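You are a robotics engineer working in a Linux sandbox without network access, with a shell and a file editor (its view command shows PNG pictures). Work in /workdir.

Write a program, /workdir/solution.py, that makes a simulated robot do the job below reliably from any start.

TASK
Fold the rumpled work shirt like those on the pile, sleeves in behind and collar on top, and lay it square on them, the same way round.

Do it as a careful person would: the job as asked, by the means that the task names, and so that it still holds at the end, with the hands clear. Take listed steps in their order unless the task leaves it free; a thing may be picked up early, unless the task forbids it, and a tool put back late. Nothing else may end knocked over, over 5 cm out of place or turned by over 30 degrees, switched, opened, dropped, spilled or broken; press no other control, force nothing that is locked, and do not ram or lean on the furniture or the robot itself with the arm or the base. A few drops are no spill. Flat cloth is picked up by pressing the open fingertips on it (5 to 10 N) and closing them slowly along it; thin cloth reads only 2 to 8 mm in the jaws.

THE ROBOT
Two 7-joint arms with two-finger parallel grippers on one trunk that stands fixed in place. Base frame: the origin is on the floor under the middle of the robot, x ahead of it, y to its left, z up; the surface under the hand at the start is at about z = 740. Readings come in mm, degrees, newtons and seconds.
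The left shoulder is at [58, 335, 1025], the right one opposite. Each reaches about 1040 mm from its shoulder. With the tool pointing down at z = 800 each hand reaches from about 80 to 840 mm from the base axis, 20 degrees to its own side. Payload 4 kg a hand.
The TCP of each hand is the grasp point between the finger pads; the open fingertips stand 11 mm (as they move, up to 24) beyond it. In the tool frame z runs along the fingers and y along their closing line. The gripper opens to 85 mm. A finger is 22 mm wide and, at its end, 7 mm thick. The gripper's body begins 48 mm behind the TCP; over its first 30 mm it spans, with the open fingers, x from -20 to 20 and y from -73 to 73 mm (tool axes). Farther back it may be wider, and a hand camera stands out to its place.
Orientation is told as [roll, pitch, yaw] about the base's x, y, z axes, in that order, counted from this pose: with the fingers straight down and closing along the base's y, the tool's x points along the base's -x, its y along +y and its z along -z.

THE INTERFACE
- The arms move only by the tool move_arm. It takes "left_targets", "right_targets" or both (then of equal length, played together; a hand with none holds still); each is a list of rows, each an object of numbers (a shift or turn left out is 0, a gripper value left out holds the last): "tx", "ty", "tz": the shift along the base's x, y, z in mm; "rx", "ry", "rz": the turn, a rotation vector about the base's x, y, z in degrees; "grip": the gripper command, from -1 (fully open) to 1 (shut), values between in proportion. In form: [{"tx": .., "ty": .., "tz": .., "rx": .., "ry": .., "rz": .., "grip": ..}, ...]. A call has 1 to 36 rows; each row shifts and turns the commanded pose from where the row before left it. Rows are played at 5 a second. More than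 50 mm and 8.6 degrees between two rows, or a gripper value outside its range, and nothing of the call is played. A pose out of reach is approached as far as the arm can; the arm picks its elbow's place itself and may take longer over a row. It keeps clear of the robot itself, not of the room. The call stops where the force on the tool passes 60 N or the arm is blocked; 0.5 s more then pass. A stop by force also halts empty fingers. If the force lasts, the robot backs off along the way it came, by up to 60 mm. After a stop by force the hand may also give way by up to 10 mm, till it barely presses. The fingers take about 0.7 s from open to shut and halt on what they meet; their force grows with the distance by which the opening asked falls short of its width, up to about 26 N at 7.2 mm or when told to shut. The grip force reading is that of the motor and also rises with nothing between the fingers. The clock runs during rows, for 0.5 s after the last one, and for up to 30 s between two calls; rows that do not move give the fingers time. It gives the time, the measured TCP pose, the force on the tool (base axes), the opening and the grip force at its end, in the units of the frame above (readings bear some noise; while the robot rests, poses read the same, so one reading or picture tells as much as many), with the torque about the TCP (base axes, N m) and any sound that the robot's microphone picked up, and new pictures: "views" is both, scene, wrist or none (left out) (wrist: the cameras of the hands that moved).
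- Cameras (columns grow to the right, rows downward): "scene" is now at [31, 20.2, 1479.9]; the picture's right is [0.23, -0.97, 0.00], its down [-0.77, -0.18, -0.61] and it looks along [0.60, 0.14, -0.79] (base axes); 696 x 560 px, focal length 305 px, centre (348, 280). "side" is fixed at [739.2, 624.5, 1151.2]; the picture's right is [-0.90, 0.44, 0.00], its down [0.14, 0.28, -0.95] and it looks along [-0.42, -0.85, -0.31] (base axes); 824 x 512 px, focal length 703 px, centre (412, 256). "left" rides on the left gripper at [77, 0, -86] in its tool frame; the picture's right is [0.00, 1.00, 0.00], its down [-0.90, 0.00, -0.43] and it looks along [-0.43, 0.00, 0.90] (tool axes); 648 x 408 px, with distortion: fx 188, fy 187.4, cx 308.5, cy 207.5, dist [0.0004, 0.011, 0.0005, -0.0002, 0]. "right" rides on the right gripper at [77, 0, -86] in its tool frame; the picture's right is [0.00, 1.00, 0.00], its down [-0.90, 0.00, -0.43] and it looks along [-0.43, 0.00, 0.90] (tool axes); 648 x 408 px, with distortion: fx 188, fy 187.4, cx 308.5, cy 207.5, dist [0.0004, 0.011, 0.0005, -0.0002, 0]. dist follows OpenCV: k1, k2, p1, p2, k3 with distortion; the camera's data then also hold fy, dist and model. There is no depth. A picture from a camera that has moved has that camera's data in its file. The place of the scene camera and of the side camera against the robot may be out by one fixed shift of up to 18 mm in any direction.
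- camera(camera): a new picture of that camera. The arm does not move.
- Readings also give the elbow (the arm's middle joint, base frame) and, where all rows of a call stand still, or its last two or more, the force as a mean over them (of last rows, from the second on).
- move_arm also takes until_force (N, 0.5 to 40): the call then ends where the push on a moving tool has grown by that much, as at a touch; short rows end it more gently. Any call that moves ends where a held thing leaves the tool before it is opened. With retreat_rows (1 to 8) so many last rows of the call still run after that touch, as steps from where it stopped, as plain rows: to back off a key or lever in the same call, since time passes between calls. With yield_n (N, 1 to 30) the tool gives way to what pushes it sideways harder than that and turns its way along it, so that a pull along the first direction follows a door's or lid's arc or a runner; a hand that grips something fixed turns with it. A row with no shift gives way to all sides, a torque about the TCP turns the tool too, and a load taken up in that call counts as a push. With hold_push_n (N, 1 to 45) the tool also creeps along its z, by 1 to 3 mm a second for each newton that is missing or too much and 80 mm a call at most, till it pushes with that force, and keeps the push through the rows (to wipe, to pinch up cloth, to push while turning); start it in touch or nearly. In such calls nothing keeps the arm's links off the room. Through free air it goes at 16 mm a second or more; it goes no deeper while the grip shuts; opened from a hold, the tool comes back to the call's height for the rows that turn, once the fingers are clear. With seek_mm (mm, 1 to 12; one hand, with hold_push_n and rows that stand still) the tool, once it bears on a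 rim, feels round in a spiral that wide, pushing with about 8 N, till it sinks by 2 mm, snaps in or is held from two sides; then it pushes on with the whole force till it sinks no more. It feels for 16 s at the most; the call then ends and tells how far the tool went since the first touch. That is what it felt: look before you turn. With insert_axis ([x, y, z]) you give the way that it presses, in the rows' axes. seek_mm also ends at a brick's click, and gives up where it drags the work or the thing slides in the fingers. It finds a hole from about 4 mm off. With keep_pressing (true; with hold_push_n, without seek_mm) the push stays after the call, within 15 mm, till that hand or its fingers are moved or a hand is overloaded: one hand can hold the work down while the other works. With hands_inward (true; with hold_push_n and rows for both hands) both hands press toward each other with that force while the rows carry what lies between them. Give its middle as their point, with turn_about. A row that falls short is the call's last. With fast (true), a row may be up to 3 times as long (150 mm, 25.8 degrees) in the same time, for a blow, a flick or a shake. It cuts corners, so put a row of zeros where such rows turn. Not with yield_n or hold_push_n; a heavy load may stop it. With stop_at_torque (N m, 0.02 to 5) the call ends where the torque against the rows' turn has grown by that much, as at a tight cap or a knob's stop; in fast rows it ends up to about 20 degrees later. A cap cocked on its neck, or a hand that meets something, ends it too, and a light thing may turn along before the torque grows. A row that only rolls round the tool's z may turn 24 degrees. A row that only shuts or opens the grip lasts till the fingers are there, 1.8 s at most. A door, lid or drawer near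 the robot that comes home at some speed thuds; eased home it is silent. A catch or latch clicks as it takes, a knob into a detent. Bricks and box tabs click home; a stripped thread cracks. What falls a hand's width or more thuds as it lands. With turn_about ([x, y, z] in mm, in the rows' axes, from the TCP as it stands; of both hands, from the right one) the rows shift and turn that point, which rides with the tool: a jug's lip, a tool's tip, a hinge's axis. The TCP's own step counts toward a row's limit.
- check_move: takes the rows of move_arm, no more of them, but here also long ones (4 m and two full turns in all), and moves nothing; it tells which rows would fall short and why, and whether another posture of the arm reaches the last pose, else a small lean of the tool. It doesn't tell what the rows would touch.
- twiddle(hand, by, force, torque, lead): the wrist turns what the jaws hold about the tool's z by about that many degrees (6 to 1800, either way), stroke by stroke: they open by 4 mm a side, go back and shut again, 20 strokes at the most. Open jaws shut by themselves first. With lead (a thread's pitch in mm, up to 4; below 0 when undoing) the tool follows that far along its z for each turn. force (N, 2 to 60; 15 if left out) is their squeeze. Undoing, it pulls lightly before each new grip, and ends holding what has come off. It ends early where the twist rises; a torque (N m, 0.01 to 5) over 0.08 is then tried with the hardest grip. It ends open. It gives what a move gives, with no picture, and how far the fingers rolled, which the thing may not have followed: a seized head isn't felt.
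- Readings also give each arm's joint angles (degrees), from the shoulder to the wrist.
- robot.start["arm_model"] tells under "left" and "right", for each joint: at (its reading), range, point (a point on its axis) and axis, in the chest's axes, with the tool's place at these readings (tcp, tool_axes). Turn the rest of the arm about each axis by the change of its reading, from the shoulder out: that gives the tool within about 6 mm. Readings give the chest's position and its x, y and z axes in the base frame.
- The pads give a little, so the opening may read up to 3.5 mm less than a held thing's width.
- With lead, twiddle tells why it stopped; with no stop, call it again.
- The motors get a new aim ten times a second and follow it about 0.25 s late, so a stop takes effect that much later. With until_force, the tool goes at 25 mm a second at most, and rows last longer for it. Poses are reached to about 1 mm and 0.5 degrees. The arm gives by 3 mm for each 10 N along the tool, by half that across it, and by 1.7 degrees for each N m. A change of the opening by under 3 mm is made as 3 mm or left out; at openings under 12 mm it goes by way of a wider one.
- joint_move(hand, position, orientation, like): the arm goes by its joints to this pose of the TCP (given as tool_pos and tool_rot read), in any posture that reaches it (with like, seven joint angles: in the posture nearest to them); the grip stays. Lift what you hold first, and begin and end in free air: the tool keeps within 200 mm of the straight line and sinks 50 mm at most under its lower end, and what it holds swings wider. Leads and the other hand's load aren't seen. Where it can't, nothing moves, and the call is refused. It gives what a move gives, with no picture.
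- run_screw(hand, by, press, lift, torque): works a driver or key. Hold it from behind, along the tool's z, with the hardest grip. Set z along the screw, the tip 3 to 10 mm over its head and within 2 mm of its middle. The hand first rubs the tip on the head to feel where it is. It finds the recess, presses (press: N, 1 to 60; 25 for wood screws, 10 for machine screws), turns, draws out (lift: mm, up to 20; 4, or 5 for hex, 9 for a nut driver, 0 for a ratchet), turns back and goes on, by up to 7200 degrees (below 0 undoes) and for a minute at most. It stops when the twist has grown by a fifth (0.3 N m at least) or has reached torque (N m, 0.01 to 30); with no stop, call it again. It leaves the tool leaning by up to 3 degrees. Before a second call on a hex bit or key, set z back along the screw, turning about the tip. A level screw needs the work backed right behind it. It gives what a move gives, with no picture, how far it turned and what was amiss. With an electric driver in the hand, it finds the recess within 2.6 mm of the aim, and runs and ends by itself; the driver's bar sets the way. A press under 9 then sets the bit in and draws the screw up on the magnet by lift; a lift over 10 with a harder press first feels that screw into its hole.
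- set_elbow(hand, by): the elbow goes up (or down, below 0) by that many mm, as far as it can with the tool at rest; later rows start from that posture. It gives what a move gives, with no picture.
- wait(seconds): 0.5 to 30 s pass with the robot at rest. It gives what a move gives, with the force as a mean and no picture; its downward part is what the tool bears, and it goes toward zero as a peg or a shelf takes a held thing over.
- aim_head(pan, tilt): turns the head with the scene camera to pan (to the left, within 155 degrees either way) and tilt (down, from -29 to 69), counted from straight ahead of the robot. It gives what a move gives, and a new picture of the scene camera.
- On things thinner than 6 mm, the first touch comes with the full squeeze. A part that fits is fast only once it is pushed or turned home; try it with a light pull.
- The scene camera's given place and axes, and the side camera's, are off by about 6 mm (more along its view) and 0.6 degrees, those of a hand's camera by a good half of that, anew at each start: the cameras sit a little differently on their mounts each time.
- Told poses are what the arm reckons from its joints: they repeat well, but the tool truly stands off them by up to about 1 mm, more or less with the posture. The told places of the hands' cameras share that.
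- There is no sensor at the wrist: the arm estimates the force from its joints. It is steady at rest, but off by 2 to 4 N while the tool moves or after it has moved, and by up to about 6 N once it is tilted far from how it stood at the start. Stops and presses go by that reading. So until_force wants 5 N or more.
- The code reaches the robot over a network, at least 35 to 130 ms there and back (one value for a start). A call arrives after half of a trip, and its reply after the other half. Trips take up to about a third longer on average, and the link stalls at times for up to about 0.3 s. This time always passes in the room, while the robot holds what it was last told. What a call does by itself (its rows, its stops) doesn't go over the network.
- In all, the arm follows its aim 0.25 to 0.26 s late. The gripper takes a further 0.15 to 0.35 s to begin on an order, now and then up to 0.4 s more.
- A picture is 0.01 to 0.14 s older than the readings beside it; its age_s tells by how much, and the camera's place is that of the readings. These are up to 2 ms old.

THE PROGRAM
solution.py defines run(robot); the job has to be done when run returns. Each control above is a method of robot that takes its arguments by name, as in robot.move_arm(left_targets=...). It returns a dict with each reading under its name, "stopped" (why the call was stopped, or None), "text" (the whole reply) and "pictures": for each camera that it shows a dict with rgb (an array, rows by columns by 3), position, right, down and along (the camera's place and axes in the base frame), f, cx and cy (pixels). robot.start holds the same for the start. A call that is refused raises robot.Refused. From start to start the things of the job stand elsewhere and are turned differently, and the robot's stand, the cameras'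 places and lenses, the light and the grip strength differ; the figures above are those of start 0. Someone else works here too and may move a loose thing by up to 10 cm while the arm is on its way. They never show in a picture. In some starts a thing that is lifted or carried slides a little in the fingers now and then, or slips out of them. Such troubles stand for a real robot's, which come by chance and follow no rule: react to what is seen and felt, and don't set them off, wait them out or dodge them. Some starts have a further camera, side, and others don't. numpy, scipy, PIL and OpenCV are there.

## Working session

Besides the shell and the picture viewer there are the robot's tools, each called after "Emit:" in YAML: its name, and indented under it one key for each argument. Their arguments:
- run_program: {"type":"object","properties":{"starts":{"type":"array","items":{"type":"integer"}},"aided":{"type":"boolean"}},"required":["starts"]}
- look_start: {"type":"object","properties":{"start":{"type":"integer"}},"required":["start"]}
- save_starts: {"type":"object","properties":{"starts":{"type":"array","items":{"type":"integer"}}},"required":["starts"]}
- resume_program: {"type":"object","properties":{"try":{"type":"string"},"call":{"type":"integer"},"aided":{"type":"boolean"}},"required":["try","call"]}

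Start 0 reads:
t: 0.0
left_tool_pos: [484.4, 245.6, 1062.4]
left_tool_rot: [0.0, 0.0, 0.0]
left_wrist_force: [0.0, 0.0, 0.0]
left_wrist_torque: [0.0, 0.0, 0.0]
left_width: 85.1
left_grip_force: 0.0
left_joint angles: [-19.2, 22.9, -45.4, 81.9, 16.2, 81.9, 153.8]
left_elbow: [208.2, 389.1, 1414.0]
right_tool_pos: [448.8, -99.4, 1047.4]
right_tool_rot: [0.0, 0.0, 0.0]
right_wrist_force: [0.0, 0.0, 0.0]
right_wrist_torque: [0.0, 0.0, 0.0]
right_width: 85.1
right_grip_force: 0.2
right_joint angles: [10.1, 23.1, -31.0, 80.7, 11.9, 79.5, 138.8]
right_elbow: [220.0, -308.0, 1413.1]
chest position: [-0.1, -0.0, 1024.9]
chest axes: [[1.0, -0.0002, 0.0], [0.0002, 1.0, 0.0], [0.0, 0.0, 1.0]]
head pan, tilt: [13.0, 52.4]
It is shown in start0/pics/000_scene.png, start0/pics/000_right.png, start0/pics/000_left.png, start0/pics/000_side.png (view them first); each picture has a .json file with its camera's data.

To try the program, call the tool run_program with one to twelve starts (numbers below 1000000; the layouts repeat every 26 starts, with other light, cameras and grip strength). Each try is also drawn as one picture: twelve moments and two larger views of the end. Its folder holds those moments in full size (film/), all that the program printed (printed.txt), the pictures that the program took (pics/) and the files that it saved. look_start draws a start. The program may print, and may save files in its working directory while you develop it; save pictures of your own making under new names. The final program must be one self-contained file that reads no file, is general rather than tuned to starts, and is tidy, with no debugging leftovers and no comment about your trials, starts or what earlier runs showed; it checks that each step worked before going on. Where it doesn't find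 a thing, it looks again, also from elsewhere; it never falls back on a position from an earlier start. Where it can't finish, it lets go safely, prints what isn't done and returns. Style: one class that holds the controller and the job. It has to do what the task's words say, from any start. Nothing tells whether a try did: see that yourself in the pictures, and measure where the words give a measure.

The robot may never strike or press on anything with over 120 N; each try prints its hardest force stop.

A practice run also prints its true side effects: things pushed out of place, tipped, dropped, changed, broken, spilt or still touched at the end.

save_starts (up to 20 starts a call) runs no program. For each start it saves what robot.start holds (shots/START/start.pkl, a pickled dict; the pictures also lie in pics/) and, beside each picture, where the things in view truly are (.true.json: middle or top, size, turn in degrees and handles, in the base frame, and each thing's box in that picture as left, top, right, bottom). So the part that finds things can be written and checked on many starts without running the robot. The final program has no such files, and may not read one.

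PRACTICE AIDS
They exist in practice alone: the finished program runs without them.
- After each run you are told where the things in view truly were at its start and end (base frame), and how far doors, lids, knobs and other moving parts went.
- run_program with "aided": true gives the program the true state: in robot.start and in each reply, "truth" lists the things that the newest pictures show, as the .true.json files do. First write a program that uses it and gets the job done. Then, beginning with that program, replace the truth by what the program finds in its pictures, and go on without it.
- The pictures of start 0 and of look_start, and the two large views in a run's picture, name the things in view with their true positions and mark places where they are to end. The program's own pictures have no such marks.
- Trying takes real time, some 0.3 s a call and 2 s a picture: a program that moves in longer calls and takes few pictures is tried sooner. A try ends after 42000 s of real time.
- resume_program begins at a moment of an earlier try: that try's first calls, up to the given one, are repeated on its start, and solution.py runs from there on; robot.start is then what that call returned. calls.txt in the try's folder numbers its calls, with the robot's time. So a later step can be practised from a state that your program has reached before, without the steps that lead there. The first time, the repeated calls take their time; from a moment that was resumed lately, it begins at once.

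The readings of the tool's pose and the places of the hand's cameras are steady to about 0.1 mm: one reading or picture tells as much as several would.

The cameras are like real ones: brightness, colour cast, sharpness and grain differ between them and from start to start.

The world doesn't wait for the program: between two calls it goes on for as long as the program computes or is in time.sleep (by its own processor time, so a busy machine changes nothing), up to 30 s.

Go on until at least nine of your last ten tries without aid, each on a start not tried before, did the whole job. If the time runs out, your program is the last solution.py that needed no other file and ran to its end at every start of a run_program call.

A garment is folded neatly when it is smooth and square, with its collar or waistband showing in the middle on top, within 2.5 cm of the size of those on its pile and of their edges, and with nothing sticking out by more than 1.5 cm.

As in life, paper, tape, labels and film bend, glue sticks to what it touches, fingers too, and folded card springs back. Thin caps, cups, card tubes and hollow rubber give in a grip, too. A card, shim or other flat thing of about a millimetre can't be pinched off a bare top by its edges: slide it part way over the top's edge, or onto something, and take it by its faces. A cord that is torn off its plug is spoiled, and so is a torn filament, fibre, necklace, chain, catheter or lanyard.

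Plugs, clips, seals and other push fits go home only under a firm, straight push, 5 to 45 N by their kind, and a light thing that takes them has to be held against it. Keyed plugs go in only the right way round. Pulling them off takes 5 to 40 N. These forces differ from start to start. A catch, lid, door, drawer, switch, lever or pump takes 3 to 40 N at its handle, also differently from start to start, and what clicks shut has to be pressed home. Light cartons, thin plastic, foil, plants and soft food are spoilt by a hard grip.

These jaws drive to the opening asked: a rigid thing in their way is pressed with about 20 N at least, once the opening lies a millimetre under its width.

```bash
cd /workdir; ls -laR . | head -50; nproc; free -g; python3 -V; pip list 2>/dev/null | head -50
```

```text
.:
total 16
drwxr-xr-x  4 agent agent 4096 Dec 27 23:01 .
drwxr-xr-x 22 root  root  4096 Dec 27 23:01 ..
drwxr-xr-x  2 agent agent 4096 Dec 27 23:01 pics
drwxr-xr-x  3 agent agent 4096 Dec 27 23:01 start0

./pics:
total 8
drwxr-xr-x 2 agent agent 4096 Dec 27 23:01 .
drwxr-xr-x 4 agent agent 4096 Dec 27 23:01 ..

./start0:
total 12
drwxr-xr-x 3 agent agent 4096 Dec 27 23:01 .
drwxr-xr-x 4 agent agent 4096 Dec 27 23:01 ..
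drwxr-xr-x 2 agent agent 4096 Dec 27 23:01 pics

./start0/pics:
total 1756
drwxr-xr-x 2 agent agent   4096 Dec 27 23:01 .
drwxr-xr-x 3 agent agent   4096 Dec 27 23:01 ..
-rw-r--r-- 1 agent agent    267 Jan  1  1970 000_left.json
-rw-r--r-- 1 agent agent 339707 Jan  1  1970 000_left.png
-rw-r--r-- 1 agent agent    270 Jan  1  1970 000_right.json
-rw-r--r-- 1 agent agent 322651 Jan  1  1970 000_right.png
-rw-r--r-- 1 agent agent    194 Jan  1  1970 000_scene.json
-rw-r--r-- 1 agent agent 510849 Jan  1  1970 000_scene.png
-rw-r--r-- 1 agent agent    196 Jan  1  1970 000_side.json
-rw-r--r-- 1 agent agent 594566 Jan  1  1970 000_side.png
2
               total        used        free      shared  buff/cache   available
Mem:               3           0           3           0           0           3
Swap:              0           0           0
Python 3.13.15
```

View /workdir/start0/pics/000_scene.png

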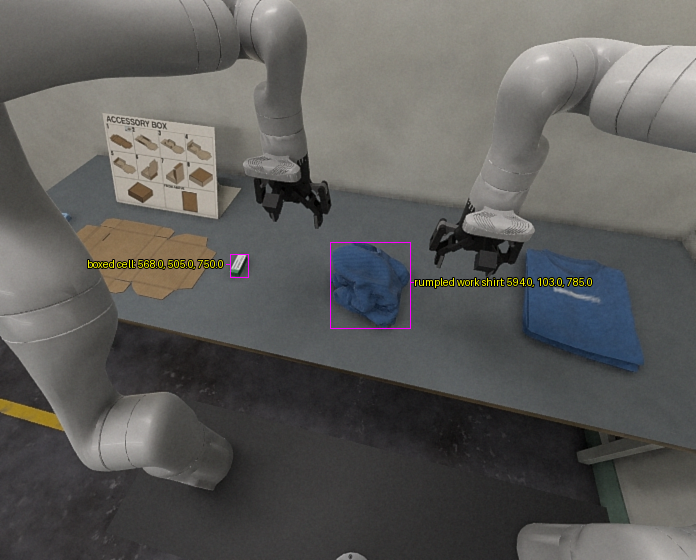

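View /workdir/start0/pics/000_side.png

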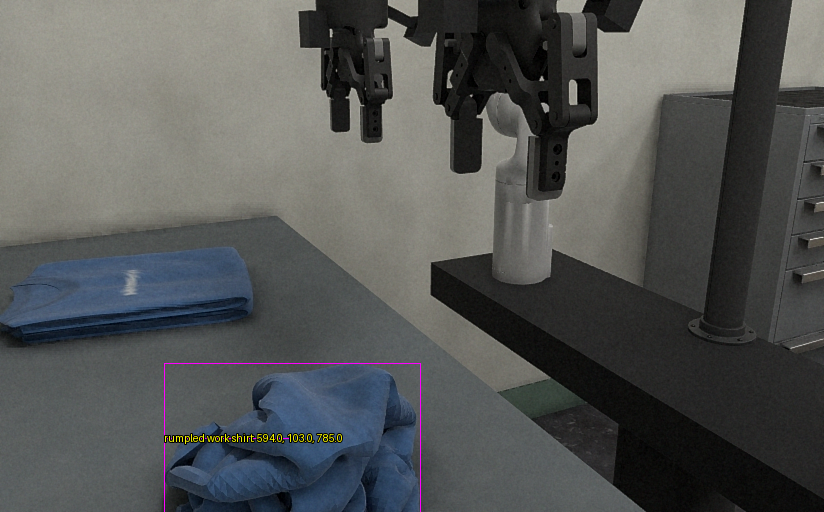

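View /workdir/start0/pics/000_left.png

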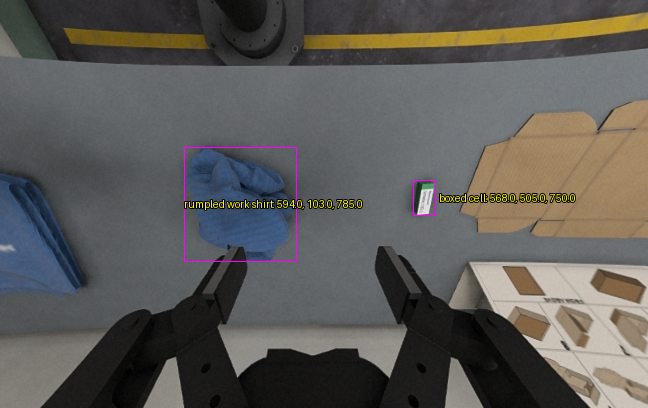

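View /workdir/start0/pics/000_right.png

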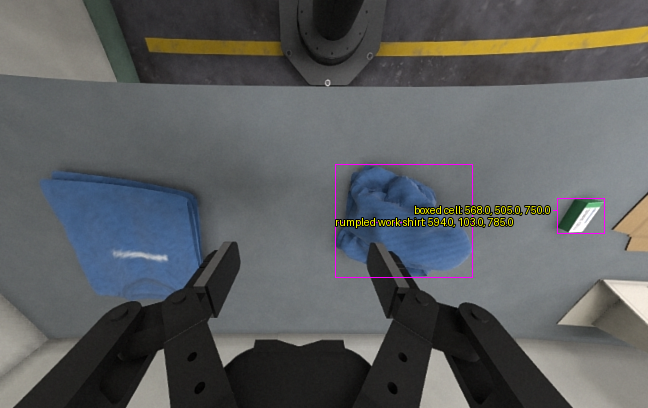

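Emit:
save_starts:
  starts: [0,1,2,3,4,5,6,7,8,9,10,11,12,13,14,15,16,17,18,19]

```text
shots/0: start.pkl, pics/000_scene.true.json, pics/000_right.true.json, pics/000_left.true.json, pics/000_side.true.json
shots/1: start.pkl, pics/000_scene.true.json, pics/000_right.true.json, pics/000_left.true.json, pics/000_side.true.json
shots/2: start.pkl, pics/000_scene.true.json, pics/000_right.true.json, pics/000_left.true.json, pics/000_side.true.json
shots/3: start.pkl, pics/000_scene.true.json, pics/000_right.true.json, pics/000_left.true.json, pics/000_side.true.json
shots/4: start.pkl, pics/000_scene.true.json, pics/000_right.true.json, pics/000_left.true.json, pics/000_side.true.json
shots/5: start.pkl, pics/000_scene.true.json, pics/000_right.true.json, pics/000_left.true.json, pics/000_side.true.json
shots/6: start.pkl, pics/000_scene.true.json, pics/000_right.true.json, pics/000_left.true.json, pics/000_side.true.json
shots/7: start.pkl, pics/000_scene.true.json, pics/000_right.true.json, pics/000_left.true.json, pics/000_side.true.json
shots/8: start.pkl, pics/000_scene.true.json, pics/000_right.true.json, pics/000_left.true.json, pics/000_side.true.json
shots/9: start.pkl, pics/000_scene.true.json, pics/000_right.true.json, pics/000_left.true.json, pics/000_side.true.json
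shots/10: start.pkl, pics/000_scene.true.json, pics/000_right.true.json, pics/000_left.true.json, pics/000_side.true.json
shots/11: start.pkl, pics/000_scene.true.json, pics/000_right.true.json, pics/000_left.true.json, pics/000_side.true.json
shots/12: start.pkl, pics/000_scene.true.json, pics/000_right.true.json, pics/000_left.true.json, pics/000_side.true.json
shots/13: start.pkl, pics/000_scene.true.json, pics/000_right.true.json, pics/000_left.true.json, pics/000_side.true.json
shots/14: start.pkl, pics/000_scene.true.json, pics/000_right.true.json, pics/000_left.true.json, pics/000_side.true.json
shots/15: start.pkl, pics/000_scene.true.json, pics/000_right.true.json, pics/000_left.true.json, pics/000_side.true.json
shots/16: start.pkl, pics/000_scene.true.json, pics/000_right.true.json, pics/000_left.true.json, pics/000_side.true.json
shots/17: start.pkl, pics/000_scene.true.json, pics/000_right.true.json, pics/000_left.true.json, pics/000_side.true.json
shots/18: start.pkl, pics/000_scene.true.json, pics/000_right.true.json, pics/000_left.true.json, pics/000_side.true.json
shots/19: start.pkl, pics/000_scene.true.json, pics/000_right.true.json, pics/000_left.true.json, pics/000_side.true.json
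```

```bash
cd /workdir; cat start0/pics/*.json; python3 -c "
import numpy, scipy, cv2, PIL; print(numpy.__version__, scipy.__version__, cv2.__version__, PIL.__version__)"; python3 -c "
import pkgutil; print([m.name for m in pkgutil.iter_modules()])" | tr ',' '\n' | tail -40; which gcc g++ cc clang; lscpu | head -20; df -h /workdir
```

```text
{"position": [407.9, 246.2, 1148.3], "right": [0.0014, 1.0, 0.0007], "down": [0.9028, -0.0015, 0.4302], "along": [0.4302, 0.0, -0.9028], "f": 188.0, "cx": 308.5, "cy": 207.5, "fy": 187.4, "dist": [0.0004, 0.011, 0.0005, -0.0002, 0], "model": "radial", "age_s": 0.088}{"position": [372.0, -99.5, 1133.0], "right": [0.0011, 1.0, 0.0007], "down": [0.9028, -0.0014, 0.4301], "along": [0.4301, 0.0002, -0.9028], "f": 188.0, "cx": 308.5, "cy": 207.5, "fy": 187.4, "dist": [0.0004, 0.011, 0.0005, -0.0002, 0], "model": "radial", "age_s": 0.081}{"position": [31.0, 20.2, 1479.9], "right": [0.2253, -0.9743, 0.0], "down": [-0.7714, -0.1784, -0.6108], "along": [0.5951, 0.1376, -0.7918], "f": 305.0, "cx": 348.0, "cy": 280.0, "age_s": 0.084}{"position": [739.2, 624.5, 1151.2], "right": [-0.8974, 0.4412, 0.0], "down": [0.1357, 0.2761, -0.9515], "along": [-0.4198, -0.8539, -0.3076], "f": 703.4, "cx": 412.0, "cy": 256.0, "age_s": 0.076}2.3.5 1.16.1 4.12.0 12.3.0
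 '_testclinic_limited'
 '_testexternalinspection'
 '_testimportmultiple'
 '_testinternalcapi'
 '_testlimitedcapi'
 '_testmultiphase'
 '_testsinglephase'
 '_uuid'
 '_xxtestfuzz'
 '_zoneinfo'
 'array'
 'binascii'
 'cmath'
 'fcntl'
 'grp'
 'math'
 'mmap'
 'pyexpat'
 'readline'
 'resource'
 'select'
 'syslog'
 'termios'
 'unicodedata'
 'xxlimited'
 'xxlimited_35'
 'xxsubtype'
 'zlib'
 'OpenGL'
 'PIL'
 'absl'
 'etils'
 'fsspec'
 'glfw'
 'importlib_resources'
 'mujoco'
 'numpy'
 'scipy'
 'typing_extensions'
 'zipp']
Filesystem      Size  Used Avail Use% Mounted on
/dev/vda        252G  1.5G   80G   2% /which: no gcc in (/usr/local/sbin:/usr/local/bin:/usr/sbin:/usr/bin:/sbin:/bin)
which: no g++ in (/usr/local/sbin:/usr/local/bin:/usr/sbin:/usr/bin:/sbin:/bin)
which: no cc in (/usr/local/sbin:/usr/local/bin:/usr/sbin:/usr/bin:/sbin:/bin)
which: no clang in (/usr/local/sbin:/usr/local/bin:/usr/sbin:/usr/bin:/sbin:/bin)
bash: lscpu: command not found
```

Emit:
save_starts:
  starts: [20,21,22,23,24,25,26,27,28,29,52,53]

```text
shots/20: start.pkl, pics/000_scene.true.json, pics/000_right.true.json, pics/000_left.true.json, pics/000_side.true.json
shots/21: start.pkl, pics/000_scene.true.json, pics/000_right.true.json, pics/000_left.true.json, pics/000_side.true.json
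shots/22: start.pkl, pics/000_scene.true.json, pics/000_right.true.json, pics/000_left.true.json, pics/000_side.true.json
shots/23: start.pkl, pics/000_scene.true.json, pics/000_right.true.json, pics/000_left.true.json, pics/000_side.true.json
shots/24: start.pkl, pics/000_scene.true.json, pics/000_right.true.json, pics/000_left.true.json, pics/000_side.true.json
shots/25: start.pkl, pics/000_scene.true.json, pics/000_right.true.json, pics/000_left.true.json, pics/000_side.true.json
shots/26: start.pkl, pics/000_scene.true.json, pics/000_right.true.json, pics/000_left.true.json, pics/000_side.true.json
shots/27: start.pkl, pics/000_scene.true.json, pics/000_right.true.json, pics/000_left.true.json, pics/000_side.true.json
shots/28: start.pkl, pics/000_scene.true.json, pics/000_right.true.json, pics/000_left.true.json, pics/000_side.true.json
shots/29: start.pkl, pics/000_scene.true.json, pics/000_right.true.json, pics/000_left.true.json, pics/000_side.true.json
shots/52: start.pkl, pics/000_scene.true.json, pics/000_right.true.json, pics/000_left.true.json, pics/000_side.true.json
shots/53: start.pkl, pics/000_scene.true.json, pics/000_right.true.json, pics/000_left.true.json, pics/000_side.true.json
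```

```bash
cd /workdir; cat shots/0/pics/000_scene.true.json; echo; cat shots/0/pics/000_right.true.json; echo; python3 -c "
import pickle
s=pickle.load(open('shots/0/start.pkl','rb'))
for k,v in s.items():
    if k=='pictures':
        for c,p in v.items(): print(c,{a:(b if a!='rgb' else b.shape) for a,b in p.items()})
    else: print(k,repr(v))
"
```

```text
{"time_s": 0.0, "things": [{"name": "rumpled work shirt", "centre": [594.0, 103.0, 785.0], "corners": [[677.0, 164.0, 831.0], [516.0, 180.0, 741.0], [456.0, 24.0, 742.0], [670.0, -22.0, 741.0]], "top_z": 873.0, "own_corners": [[593.0, 115.0, 795.0], [513.0, 74.0, 741.0], [569.0, 113.0, 741.0], [622.0, -19.0, 741.0]], "lies_open": 0.13, "neck": [598.0, 65.0, 744.0], "box": [330, 242, 410, 328]}, {"name": "boxed cell", "centre": [568.0, 505.0, 750.0], "size": [74.0, 26.0, 21.0], "yaw": 5.0, "tilt": 0, "foot_top_z": [740.0, 761.0], "box": [230, 254, 248, 277]}]}
{"time_s": 0.0, "things": [{"name": "rumpled work shirt", "centre": [594.0, 103.0, 785.0], "corners": [[677.0, 164.0, 831.0], [516.0, 180.0, 741.0], [456.0, 24.0, 742.0], [670.0, -22.0, 741.0]], "top_z": 873.0, "own_corners": [[593.0, 115.0, 795.0], [513.0, 74.0, 741.0], [569.0, 113.0, 741.0], [622.0, -19.0, 741.0]], "lies_open": 0.13, "neck": [598.0, 65.0, 744.0], "box": [335, 164, 472, 277]}, {"name": "boxed cell", "centre": [568.0, 505.0, 750.0], "size": [74.0, 26.0, 21.0], "yaw": 5.0, "tilt": 0, "foot_top_z": [740.0, 761.0], "box": [557, 198, 604, 233]}]}
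stopped None
text 't: 0.0\nleft_tool_pos: [484.4, 245.6, 1062.4]\nleft_tool_rot: [0.0, 0.0, 0.0]\nleft_wrist_force: [0.0, 0.0, 0.0]\nleft_wrist_torque: [0.0, 0.0, 0.0]\nleft_width: 85.1\nleft_grip_force: 0.0\nleft_joint angles: [-19.2, 22.9, -45.4, 81.9, 16.2, 81.9, 153.8]\nleft_elbow: [208.2, 389.1, 1414.0]\nright_tool_pos: [448.8, -99.4, 1047.4]\nright_tool_rot: [0.0, 0.0, 0.0]\nright_wrist_force: [0.0, 0.0, 0.0]\nright_wrist_torque: [0.0, 0.0, 0.0]\nright_width: 85.1\nright_grip_force: 0.2\nright_joint angles: [10.1, 23.1, -31.0, 80.7, 11.9, 79.5, 138.8]\nright_elbow: [220.0, -308.0, 1413.1]\nchest position: [-0.1, -0.0, 1024.9]\nchest axes: [[1.0, -0.0002, 0.0], [0.0002, 1.0, 0.0], [0.0, 0.0, 1.0]]\nhead pan, tilt: [13.0, 52.4]'
t 0.0
left_tool_pos [484.4, 245.6, 1062.4]
left_tool_rot [0.0, 0.0, 0.0]
left_wrist_force [0.0, 0.0, 0.0]
left_wrist_torque [0.0, 0.0, 0.0]
left_width 85.1
left_grip_force 0.0
left_joint angles [-19.2, 22.9, -45.4, 81.9, 16.2, 81.9, 153.8]
left_elbow [208.2, 389.1, 1414.0]
right_tool_pos [448.8, -99.4, 1047.4]
right_tool_rot [0.0, 0.0, 0.0]
right_wrist_force [0.0, 0.0, 0.0]
right_wrist_torque [0.0, 0.0, 0.0]
right_width 85.1
right_grip_force 0.2
right_joint angles [10.1, 23.1, -31.0, 80.7, 11.9, 79.5, 138.8]
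right_elbow [220.0, -308.0, 1413.1]
chest position [-0.1, -0.0, 1024.9]
chest axes [[1.0, -0.0002, 0.0], [0.0002, 1.0, 0.0], [0.0, 0.0, 1.0]]
head pan, tilt [13.0, 52.4]
scene {'position': array([  31. ,   20.2, 1479.9]), 'right': array([ 0.2253, -0.9743,  0.    ]), 'down': array([-0.7714, -0.1784, -0.6108]), 'along': array([ 0.5951,  0.1376, -0.7918]), 'f': 305.0, 'cx': 348.0, 'cy': 280.0, 'age_s': 0.084, 'rgb': (560, 696, 3)}
right {'position': array([ 372. ,  -99.5, 1133. ]), 'right': array([1.1e-03, 1.0e+00, 7.0e-04]), 'down': array([ 0.9028, -0.0014,  0.4301]), 'along': array([ 4.301e-01,  2.000e-04, -9.028e-01]), 'f': 188.0, 'cx': 308.5, 'cy': 207.5, 'fy': 187.4, 'dist': array([ 0.0004,  0.011 ,  0.0005, -0.0002,  0.    ]), 'model': 'radial', 'age_s': 0.081, 'rgb': (408, 648, 3)}
left {'position': array([ 407.9,  246.2, 1148.3]), 'right': array([1.4e-03, 1.0e+00, 7.0e-04]), 'down': array([ 0.9028, -0.0015,  0.4302]), 'along': array([ 0.4302,  0.    , -0.9028]), 'f': 188.0, 'cx': 308.5, 'cy': 207.5, 'fy': 187.4, 'dist': array([ 0.0004,  0.011 ,  0.0005, -0.0002,  0.    ]), 'model': 'radial', 'age_s': 0.088, 'rgb': (408, 648, 3)}
side {'position': array([ 739.2,  624.5, 1151.2]), 'right': array([-0.8974,  0.4412,  0.    ]), 'down': array([ 0.1357,  0.2761, -0.9515]), 'along': array([-0.4198, -0.8539, -0.3076]), 'f': 703.4, 'cx': 412.0, 'cy': 256.0, 'age_s': 0.076, 'rgb': (512, 824, 3)}
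arm_model {'left': {'at': [-19.21, 22.85, -45.45, 81.94, 16.23, 81.92, 153.79], 'range': [[-175.0, 175.0], [-126.0, 126.0], [-175.0, 175.0], [2.0, 145.0], [-175.0, 175.0], [-117.0, 117.0], [-175.0, 175.0]], 'point': [[60.0, 330.0, -128.4], [58.2, 335.1, 0.0], [133.3, 368.0, 193.9], [208.0, 389.3, 389.5], [390.6, 292.5, 362.0], [484.6, 245.9, 347.1], [484.5, 245.8, 179.6]], 'axis': [[0.0, 0.0, -1.0], [-0.3291, 0.9443, 0.0], [0.3667, 0.1278, 0.9215], [0.3892, 0.8786, -0.2767], [0.8881, -0.4376, -0.1406], [0.442, 0.897, 0.0], [0.0, 0.0, -1.0]], 'slides': [False, False, False, False, False, False, False], 'tcp': [484.5, 245.8, 37.6], 'tool_axes': [[-1.0, 0.0005, 0.0], [0.0005, 1.0, 0.0], [0.0, 0.0, -1.0]]}, 'right': {'at': [10.05, 23.07, -31.02, 80.71, 11.86, 79.45, 138.78], 'range': [[-175.0, 175.0], [-126.0, 126.0], [-175.0, 175.0], [2.0, 145.0], [-175.0, 175.0], [-117.0, 117.0], [-175.0, 175.0]], 'point': [[60.0, -330.0, -128.4], [60.9, -335.3, 0.0], [143.2, -327.2, 193.6], [220.5, -307.9, 388.4], [370.7, -168.1, 351.5], [448.9, -99.3, 332.2], [448.8, -99.2, 164.7]], 'axis': [[0.0, 0.0, 1.0], [-0.1746, 0.9846, 0.0], [-0.3859, -0.0684, -0.92], [-0.6165, 0.761, 0.202], [-0.7396, -0.6477, 0.183], [-0.6588, 0.7523, 0.0], [-0.0001, 0.0, 1.0]], 'slides': [False, False, False, False, False, False, False], 'tcp': [448.8, -99.2, 22.7], 'tool_axes': [[-1.0, 0.0001, -0.0001], [0.0001, 1.0, 0.0], [0.0001, 0.0, -1.0]]}}
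```

```bash
cd /workdir; mkdir -p dev view; cat > dev/montage.py <<'EOF'
import sys, cv2, numpy as np
def montage(ims, cols, scale=1.0, labels=None):
    ims=[cv2.resize(i,None,fx=scale,fy=scale,interpolation=cv2.INTER_AREA if scale<1 else cv2.INTER_CUBIC) if scale!=1 else i.copy() for i in ims]
    ims=[i if i.ndim==3 else cv2.cvtColor(i,cv2.COLOR_GRAY2BGR) for i in ims]
    h=max(i.shape[0] for i in ims); w=max(i.shape[1] for i in ims)
    rows=(len(ims)+cols-1)//cols
    out=np.zeros((rows*h,cols*w,3),np.uint8)
    for k,i in enumerate(ims):
        y,x=k//cols*h,k%cols*w
        out[y:y+i.shape[0],x:x+i.shape[1]]=i
        if labels: cv2.putText(out,str(labels[k]),(x+4,y+16),0,0.5,(0,255,255),1,cv2.LINE_AA)
    return out
if __name__=='__main__':
    out,cols,scale=sys.argv[1],int(sys.argv[2]),float(sys.argv[3])
    fs=sys.argv[4:]
    cv2.imwrite(out,montage([cv2.imread(f) for f in fs],cols,scale,['/'.join(f.split('/')[-3::2]) for f in fs]))
EOF
python3 dev/montage.py view/a.png 4 0.65 $(for i in $(seq 0 11); do echo shots/$i/pics/000_scene.png; done)
python3 dev/montage.py view/b.png 4 0.65 $(for i in $(seq 12 27); do echo shots/$i/pics/000_scene.png; done)
python3 - <<'EOF'
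import pickle,json
for i in list(range(30))+[52,53]:
    s=pickle.load(open(f'shots/{i}/start.pkl','rb'))
    t=json.load(open(f'shots/{i}/pics/000_scene.true.json'))
    print(i,s['left_tool_pos'],s['right_tool_pos'],s['chest position'],s['head pan, tilt'],list(s['pictures']),[ (round(p['f']),p['rgb'].shape[:2]) for p in s['pictures'].values()])
    for th in t['things']: print('     ',th['name'],th['centre'],th.get('lies_open'),th.get('top_z'),th.get('size'))
EOF
```

```text
0 [484.4, 245.6, 1062.4] [448.8, -99.4, 1047.4] [-0.1, -0.0, 1024.9] [13.0, 52.4] ['scene', 'right', 'left', 'side'] [(305, (560, 696)), (188, (408, 648)), (188, (408, 648)), (703, (512, 824))]
      rumpled work shirt [594.0, 103.0, 785.0] 0.13 873.0 None
      boxed cell [568.0, 505.0, 750.0] None None [74.0, 26.0, 21.0]
1 [520.7, 156.2, 1032.5] [424.3, -177.0, 1081.3] [-0.1, 0.0, 1024.9] [3.6, 47.3] ['scene', 'right', 'left', 'side'] [(294, (560, 696)), (188, (408, 648)), (188, (408, 648)), (703, (512, 824))]
      rumpled work shirt [549.0, 19.0, 785.0] 0.13 873.0 None
      boxed cell [568.0, 405.0, 750.0] None None [74.0, 26.0, 21.0]
2 [405.2, 217.5, 1102.0] [412.2, -204.6, 1120.7] [0.2, -0.0, 1024.7] [8.6, 55.8] ['scene', 'right', 'left', 'side'] [(276, (560, 696)), (188, (408, 648)), (188, (408, 648)), (703, (512, 824))]
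      rumpled work shirt [510.0, 65.0, 785.0] 0.13 873.0 None
3 [496.8, 220.3, 1022.6] [431.4, -160.9, 1061.1] [0.1, -0.0, 1025.0] [-5.3, 52.1] ['scene', 'right', 'left', 'side'] [(281, (560, 696)), (188, (408, 648)), (188, (408, 648)), (703, (512, 824))]
      rumpled work shirt [597.0, 32.0, 785.0] 0.13 873.0 None
      boxed cell [618.0, 455.0, 750.0] None None [74.0, 26.0, 21.0]
4 [453.9, 71.2, 1106.5] [487.7, -394.1, 1062.0] [0.1, 0.2, 1024.9] [-20.9, 51.6] ['scene', 'right', 'left', 'side'] [(264, (560, 696)), (188, (408, 648)), (188, (408, 648)), (703, (512, 824))]
      rumpled work shirt [565.0, -218.0, 785.0] 0.13 873.0 None
      boxed cell [518.0, 255.0, 750.0] None None [74.0, 26.0, 21.0]
      folded work shirt [536.0, -696.0, 769.0] None None [286.0, 372.0, 20.0]
      folded work shirt [541.0, -699.0, 749.0] None None [286.0, 372.0, 20.0]
5 [489.9, 571.4, 1036.5] [452.3, 82.9, 1063.0] [-0.1, -0.1, 1024.8] [43.8, 53.4] ['scene', 'right', 'left', 'side'] [(262, (560, 696)), (188, (408, 648)), (188, (408, 648)), (703, (512, 824))]
      rumpled work shirt [470.0, 391.0, 785.0] 0.13 873.0 None
      boxed cell [468.0, 805.0, 750.0] None None [74.0, 26.0, 21.0]
      folded work shirt [503.0, -158.0, 769.0] None None [286.0, 372.0, 20.0]
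      folded work shirt [504.0, -159.0, 749.0] None None [286.0, 372.0, 20.0]
6 [542.7, 31.6, 1065.6] [466.5, -413.8, 1085.8] [-0.0, 0.0, 1024.8] [-12.1, 54.2] ['scene', 'right', 'left', 'side'] [(334, (560, 696)), (188, (408, 648)), (188, (408, 648)), (703, (512, 824))]
      rumpled work shirt [520.0, -155.0, 785.0] 0.13 873.0 None
      boxed cell [518.0, 255.0, 750.0] None None [74.0, 26.0, 21.0]
7 [444.1, 313.7, 1087.0] [450.1, -93.9, 1112.0] [-0.2, -0.1, 1024.9] [3.0, 55.9] ['scene', 'right', 'left', 'side'] [(268, (560, 696)), (188, (408, 648)), (188, (408, 648)), (703, (512, 824))]
      rumpled work shirt [497.0, 107.0, 785.0] 0.13 873.0 None
      boxed cell [468.0, 555.0, 750.0] None None [74.0, 26.0, 21.0]
8 [430.2, 162.8, 1111.2] [490.8, -234.2, 1021.4] [-0.1, 0.0, 1024.8] [-16.4, 57.8] ['scene', 'right', 'left', 'side'] [(290, (560, 696)), (188, (408, 648)), (188, (408, 648)), (703, (512, 824))]
      rumpled work shirt [490.0, -54.0, 785.0] 0.13 873.0 None
      boxed cell [468.0, 405.0, 750.0] None None [74.0, 26.0, 21.0]
9 [493.0, 228.0, 1029.1] [416.4, -195.4, 1093.9] [0.1, 0.2, 1024.8] [6.1, 52.3] ['scene', 'right', 'left', 'side'] [(275, (560, 696)), (188, (408, 648)), (188, (408, 648)), (703, (512, 824))]
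      rumpled work shirt [577.0, 66.0, 785.0] 0.13 873.0 None
      boxed cell [618.0, 455.0, 750.0] None None [74.0, 26.0, 21.0]
10 [410.3, 473.5, 1088.4] [374.2, 40.1, 1054.2] [0.1, 0.1, 1024.8] [42.0, 57.2] ['scene', 'right', 'left', 'side'] [(264, (560, 696)), (188, (408, 648)), (188, (408, 648)), (703, (512, 824))]
      rumpled work shirt [494.0, 547.0, 785.0] 0.13 873.0 None
      folded work shirt [542.0, -133.0, 769.0] None None [286.0, 372.0, 20.0]
      folded work shirt [546.0, -132.0, 749.0] None None [286.0, 372.0, 20.0]
11 [473.7, 267.1, 1052.7] [418.9, -189.8, 1088.8] [0.1, -0.1, 1024.8] [-4.5, 66.4] ['scene', 'right', 'left', 'side'] [(312, (560, 696)), (188, (408, 648)), (188, (408, 648)), (703, (512, 824))]
      rumpled work shirt [477.0, 70.0, 785.0] 0.13 873.0 None
      boxed cell [468.0, 455.0, 750.0] None None [74.0, 26.0, 21.0]
      folded work shirt [457.0, -483.0, 769.0] None None [286.0, 372.0, 20.0]
      brown accessory box lid flap [433.0, 578.0, 741.0] None None None
12 [494.9, 224.9, 1038.1] [433.5, -153.3, 1119.1] [-0.0, -0.0, 1024.9] [13.5, 58.2] ['scene', 'right', 'left', 'side'] [(326, (560, 696)), (188, (408, 648)), (188, (408, 648)), (703, (512, 824))]
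      rumpled work shirt [556.0, -23.0, 785.0] 0.13 873.0 None
      boxed cell [618.0, 455.0, 750.0] None None [74.0, 26.0, 21.0]
13 [500.0, 378.0, 1089.5] [434.4, -148.1, 1048.7] [0.0, 0.1, 1024.8] [3.1, 58.6] ['scene', 'right', 'left', 'side'] [(272, (560, 696)), (188, (408, 648)), (188, (408, 648)), (703, (512, 824))]
      rumpled work shirt [421.0, 50.0, 785.0] 0.13 873.0 None
      boxed cell [468.0, 505.0, 750.0] None None [74.0, 26.0, 21.0]
      brown accessory box lid flap [433.0, 628.0, 741.0] None None None
14 [495.6, 324.9, 1073.0] [447.9, -101.8, 1031.0] [0.0, -0.0, 1024.9] [12.9, 49.4] ['scene', 'right', 'left', 'side'] [(304, (560, 696)), (188, (408, 648)), (188, (408, 648)), (703, (512, 824))]
      rumpled work shirt [617.0, 117.0, 785.0] 0.13 873.0 None
      boxed cell [618.0, 505.0, 750.0] None None [74.0, 26.0, 21.0]
15 [407.6, 213.5, 1099.3] [515.1, -173.4, 1028.3] [0.0, 0.2, 1024.7] [8.3, 57.8] ['scene', 'right', 'left', 'side'] [(292, (560, 696)), (188, (408, 648)), (188, (408, 648)), (703, (512, 824))]
      rumpled work shirt [458.0, 57.0, 785.0] 0.13 873.0 None
      boxed cell [518.0, 455.0, 750.0] None None [74.0, 26.0, 21.0]
16 [503.0, 559.9, 1042.3] [371.9, 57.9, 1020.1] [-0.0, -0.0, 1024.8] [38.6, 51.7] ['scene', 'right', 'left', 'side'] [(340, (560, 696)), (188, (408, 648)), (188, (408, 648)), (703, (512, 824))]
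      rumpled work shirt [438.0, 416.0, 785.0] 0.13 873.0 None
      folded work shirt [459.0, -177.0, 769.0] None None [286.0, 372.0, 20.0]
      folded work shirt [464.0, -177.0, 749.0] None None [286.0, 372.0, 20.0]
      boxed cell [468.0, 805.0, 750.0] None None [74.0, 26.0, 21.0]
17 [408.0, 212.2, 1122.8] [453.0, -78.8, 1125.5] [-0.1, -0.1, 1024.9] [9.4, 58.3] ['scene', 'right', 'left', 'side'] [(312, (560, 696)), (188, (408, 648)), (188, (408, 648)), (703, (512, 824))]
      rumpled work shirt [446.0, 131.0, 785.0] 0.13 873.0 None
18 [350.9, 503.5, 1100.6] [375.3, 25.4, 1076.3] [0.1, 0.1, 1024.7] [37.8, 47.3] ['scene', 'right', 'left', 'side'] [(294, (560, 696)), (188, (408, 648)), (188, (408, 648)), (703, (512, 824))]
      rumpled work shirt [541.0, 495.0, 785.0] 0.13 873.0 None
      folded work shirt [604.0, -51.0, 769.0] None None [286.0, 372.0, 20.0]
      folded work shirt [610.0, -60.0, 749.0] None None [286.0, 372.0, 20.0]
19 [518.6, 163.2, 1035.7] [474.2, -265.3, 1091.1] [0.1, 0.2, 1024.8] [3.5, 61.8] ['scene', 'right', 'left', 'side'] [(317, (560, 696)), (188, (408, 648)), (188, (408, 648)), (703, (512, 824))]
      rumpled work shirt [485.0, -26.0, 785.0] 0.13 873.0 None
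      boxed cell [518.0, 355.0, 750.0] None None [74.0, 26.0, 21.0]
      brown accessory box lid flap [483.0, 478.0, 741.0] None None None
20 [373.6, 44.0, 1022.5] [466.5, -279.5, 1084.9] [0.1, -0.1, 1024.9] [-9.3, 52.9] ['scene', 'right', 'left', 'side'] [(320, (560, 696)), (188, (408, 648)), (188, (408, 648)), (703, (512, 824))]
      rumpled work shirt [569.0, -90.0, 785.0] 0.13 873.0 None
      boxed cell [568.0, 305.0, 750.0] None None [74.0, 26.0, 21.0]
21 [439.4, 136.2, 1066.5] [470.2, -272.5, 1074.9] [0.1, -0.1, 1024.9] [-33.2, 61.3] ['scene', 'right', 'left', 'side'] [(278, (560, 696)), (188, (408, 648)), (188, (408, 648)), (703, (512, 824))]
      rumpled work shirt [516.0, -131.0, 785.0] 0.13 873.0 None
      boxed cell [518.0, 355.0, 750.0] None None [74.0, 26.0, 21.0]
22 [431.9, 157.0, 1116.9] [516.2, -356.1, 1027.2] [0.1, 0.1, 1024.9] [-9.1, 49.1] ['scene', 'right', 'left', 'side'] [(267, (560, 696)), (188, (408, 648)), (188, (408, 648)), (703, (512, 824))]
      rumpled work shirt [666.0, -124.0, 785.0] 0.13 873.0 None
23 [428.8, 163.6, 1098.1] [507.8, -193.7, 1019.2] [-0.1, -0.0, 1024.9] [-0.6, 53.4] ['scene', 'right', 'left', 'side'] [(336, (560, 696)), (188, (408, 648)), (188, (408, 648)), (703, (512, 824))]
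      rumpled work shirt [528.0, 81.0, 785.0] 0.13 873.0 None
24 [421.5, 182.6, 1110.9] [497.7, -218.3, 1017.3] [0.2, -0.1, 1024.8] [4.4, 51.0] ['scene', 'right', 'left', 'side'] [(282, (560, 696)), (188, (408, 648)), (188, (408, 648)), (703, (512, 824))]
      rumpled work shirt [561.0, 9.0, 785.0] 0.13 873.0 None
      folded work shirt [633.0, -549.0, 769.0] None None [286.0, 372.0, 20.0]
25 [357.6, 523.2, 1031.3] [376.2, 3.1, 1082.7] [0.0, 0.0, 1025.1] [27.6, 50.7] ['scene', 'right', 'left', 'side'] [(322, (560, 696)), (188, (408, 648)), (188, (408, 648)), (703, (512, 824))]
      rumpled work shirt [544.0, 374.0, 785.0] 0.13 873.0 None
      boxed cell [518.0, 755.0, 750.0] None None [74.0, 26.0, 21.0]
      folded work shirt [573.0, -236.0, 769.0] None None [286.0, 372.0, 20.0]
26 [412.8, 202.3, 1113.4] [440.4, -133.0, 1108.6] [0.1, -0.1, 1025.0] [2.7, 52.4] ['scene', 'right', 'left', 'side'] [(291, (560, 696)), (188, (408, 648)), (188, (408, 648)), (703, (512, 824))]
      rumpled work shirt [594.0, 103.0, 785.0] 0.13 873.0 None
27 [490.5, 234.3, 1045.1] [411.5, -205.5, 1094.1] [0.0, 0.0, 1024.9] [17.9, 63.2] ['scene', 'right', 'left', 'side'] [(312, (560, 696)), (188, (408, 648)), (188, (408, 648)), (703, (512, 824))]
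      rumpled work shirt [549.0, 19.0, 785.0] 0.13 873.0 None
      boxed cell [568.0, 405.0, 750.0] None None [74.0, 26.0, 21.0]
      brown accessory box lid flap [533.0, 528.0, 741.0] None None None
28 [429.4, 165.6, 1106.2] [440.4, -133.1, 1071.1] [-0.0, -0.0, 1024.9] [0.4, 56.2] ['scene', 'right', 'left', 'side'] [(279, (560, 696)), (188, (408, 648)), (188, (408, 648)), (703, (512, 824))]
      rumpled work shirt [510.0, 65.0, 785.0] 0.13 873.0 None
29 [423.4, 179.0, 1103.4] [442.4, -122.9, 1105.2] [-0.1, -0.1, 1024.8] [0.2, 42.3] ['scene', 'right', 'left', 'side'] [(331, (560, 696)), (188, (408, 648)), (188, (408, 648)), (703, (512, 824))]
      rumpled work shirt [597.0, 32.0, 785.0] 0.13 873.0 None
52 [484.5, 246.1, 1028.1] [451.1, -87.7, 1041.4] [-0.1, -0.2, 1024.7] [16.5, 49.9] ['scene', 'right', 'left', 'side'] [(279, (560, 696)), (188, (408, 648)), (188, (408, 648)), (703, (512, 824))]
      rumpled work shirt [594.0, 103.0, 785.0] 0.13 873.0 None
      boxed cell [568.0, 505.0, 750.0] None None [74.0, 26.0, 21.0]
53 [417.8, 191.9, 1071.2] [466.7, -279.9, 1083.5] [-0.1, -0.0, 1024.7] [-9.6, 58.0] ['scene', 'right', 'left', 'side'] [(314, (560, 696)), (188, (408, 648)), (188, (408, 648)), (703, (512, 824))]
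      rumpled work shirt [549.0, 19.0, 785.0] 0.13 873.0 None
      boxed cell [568.0, 405.0, 750.0] None None [74.0, 26.0, 21.0]
```

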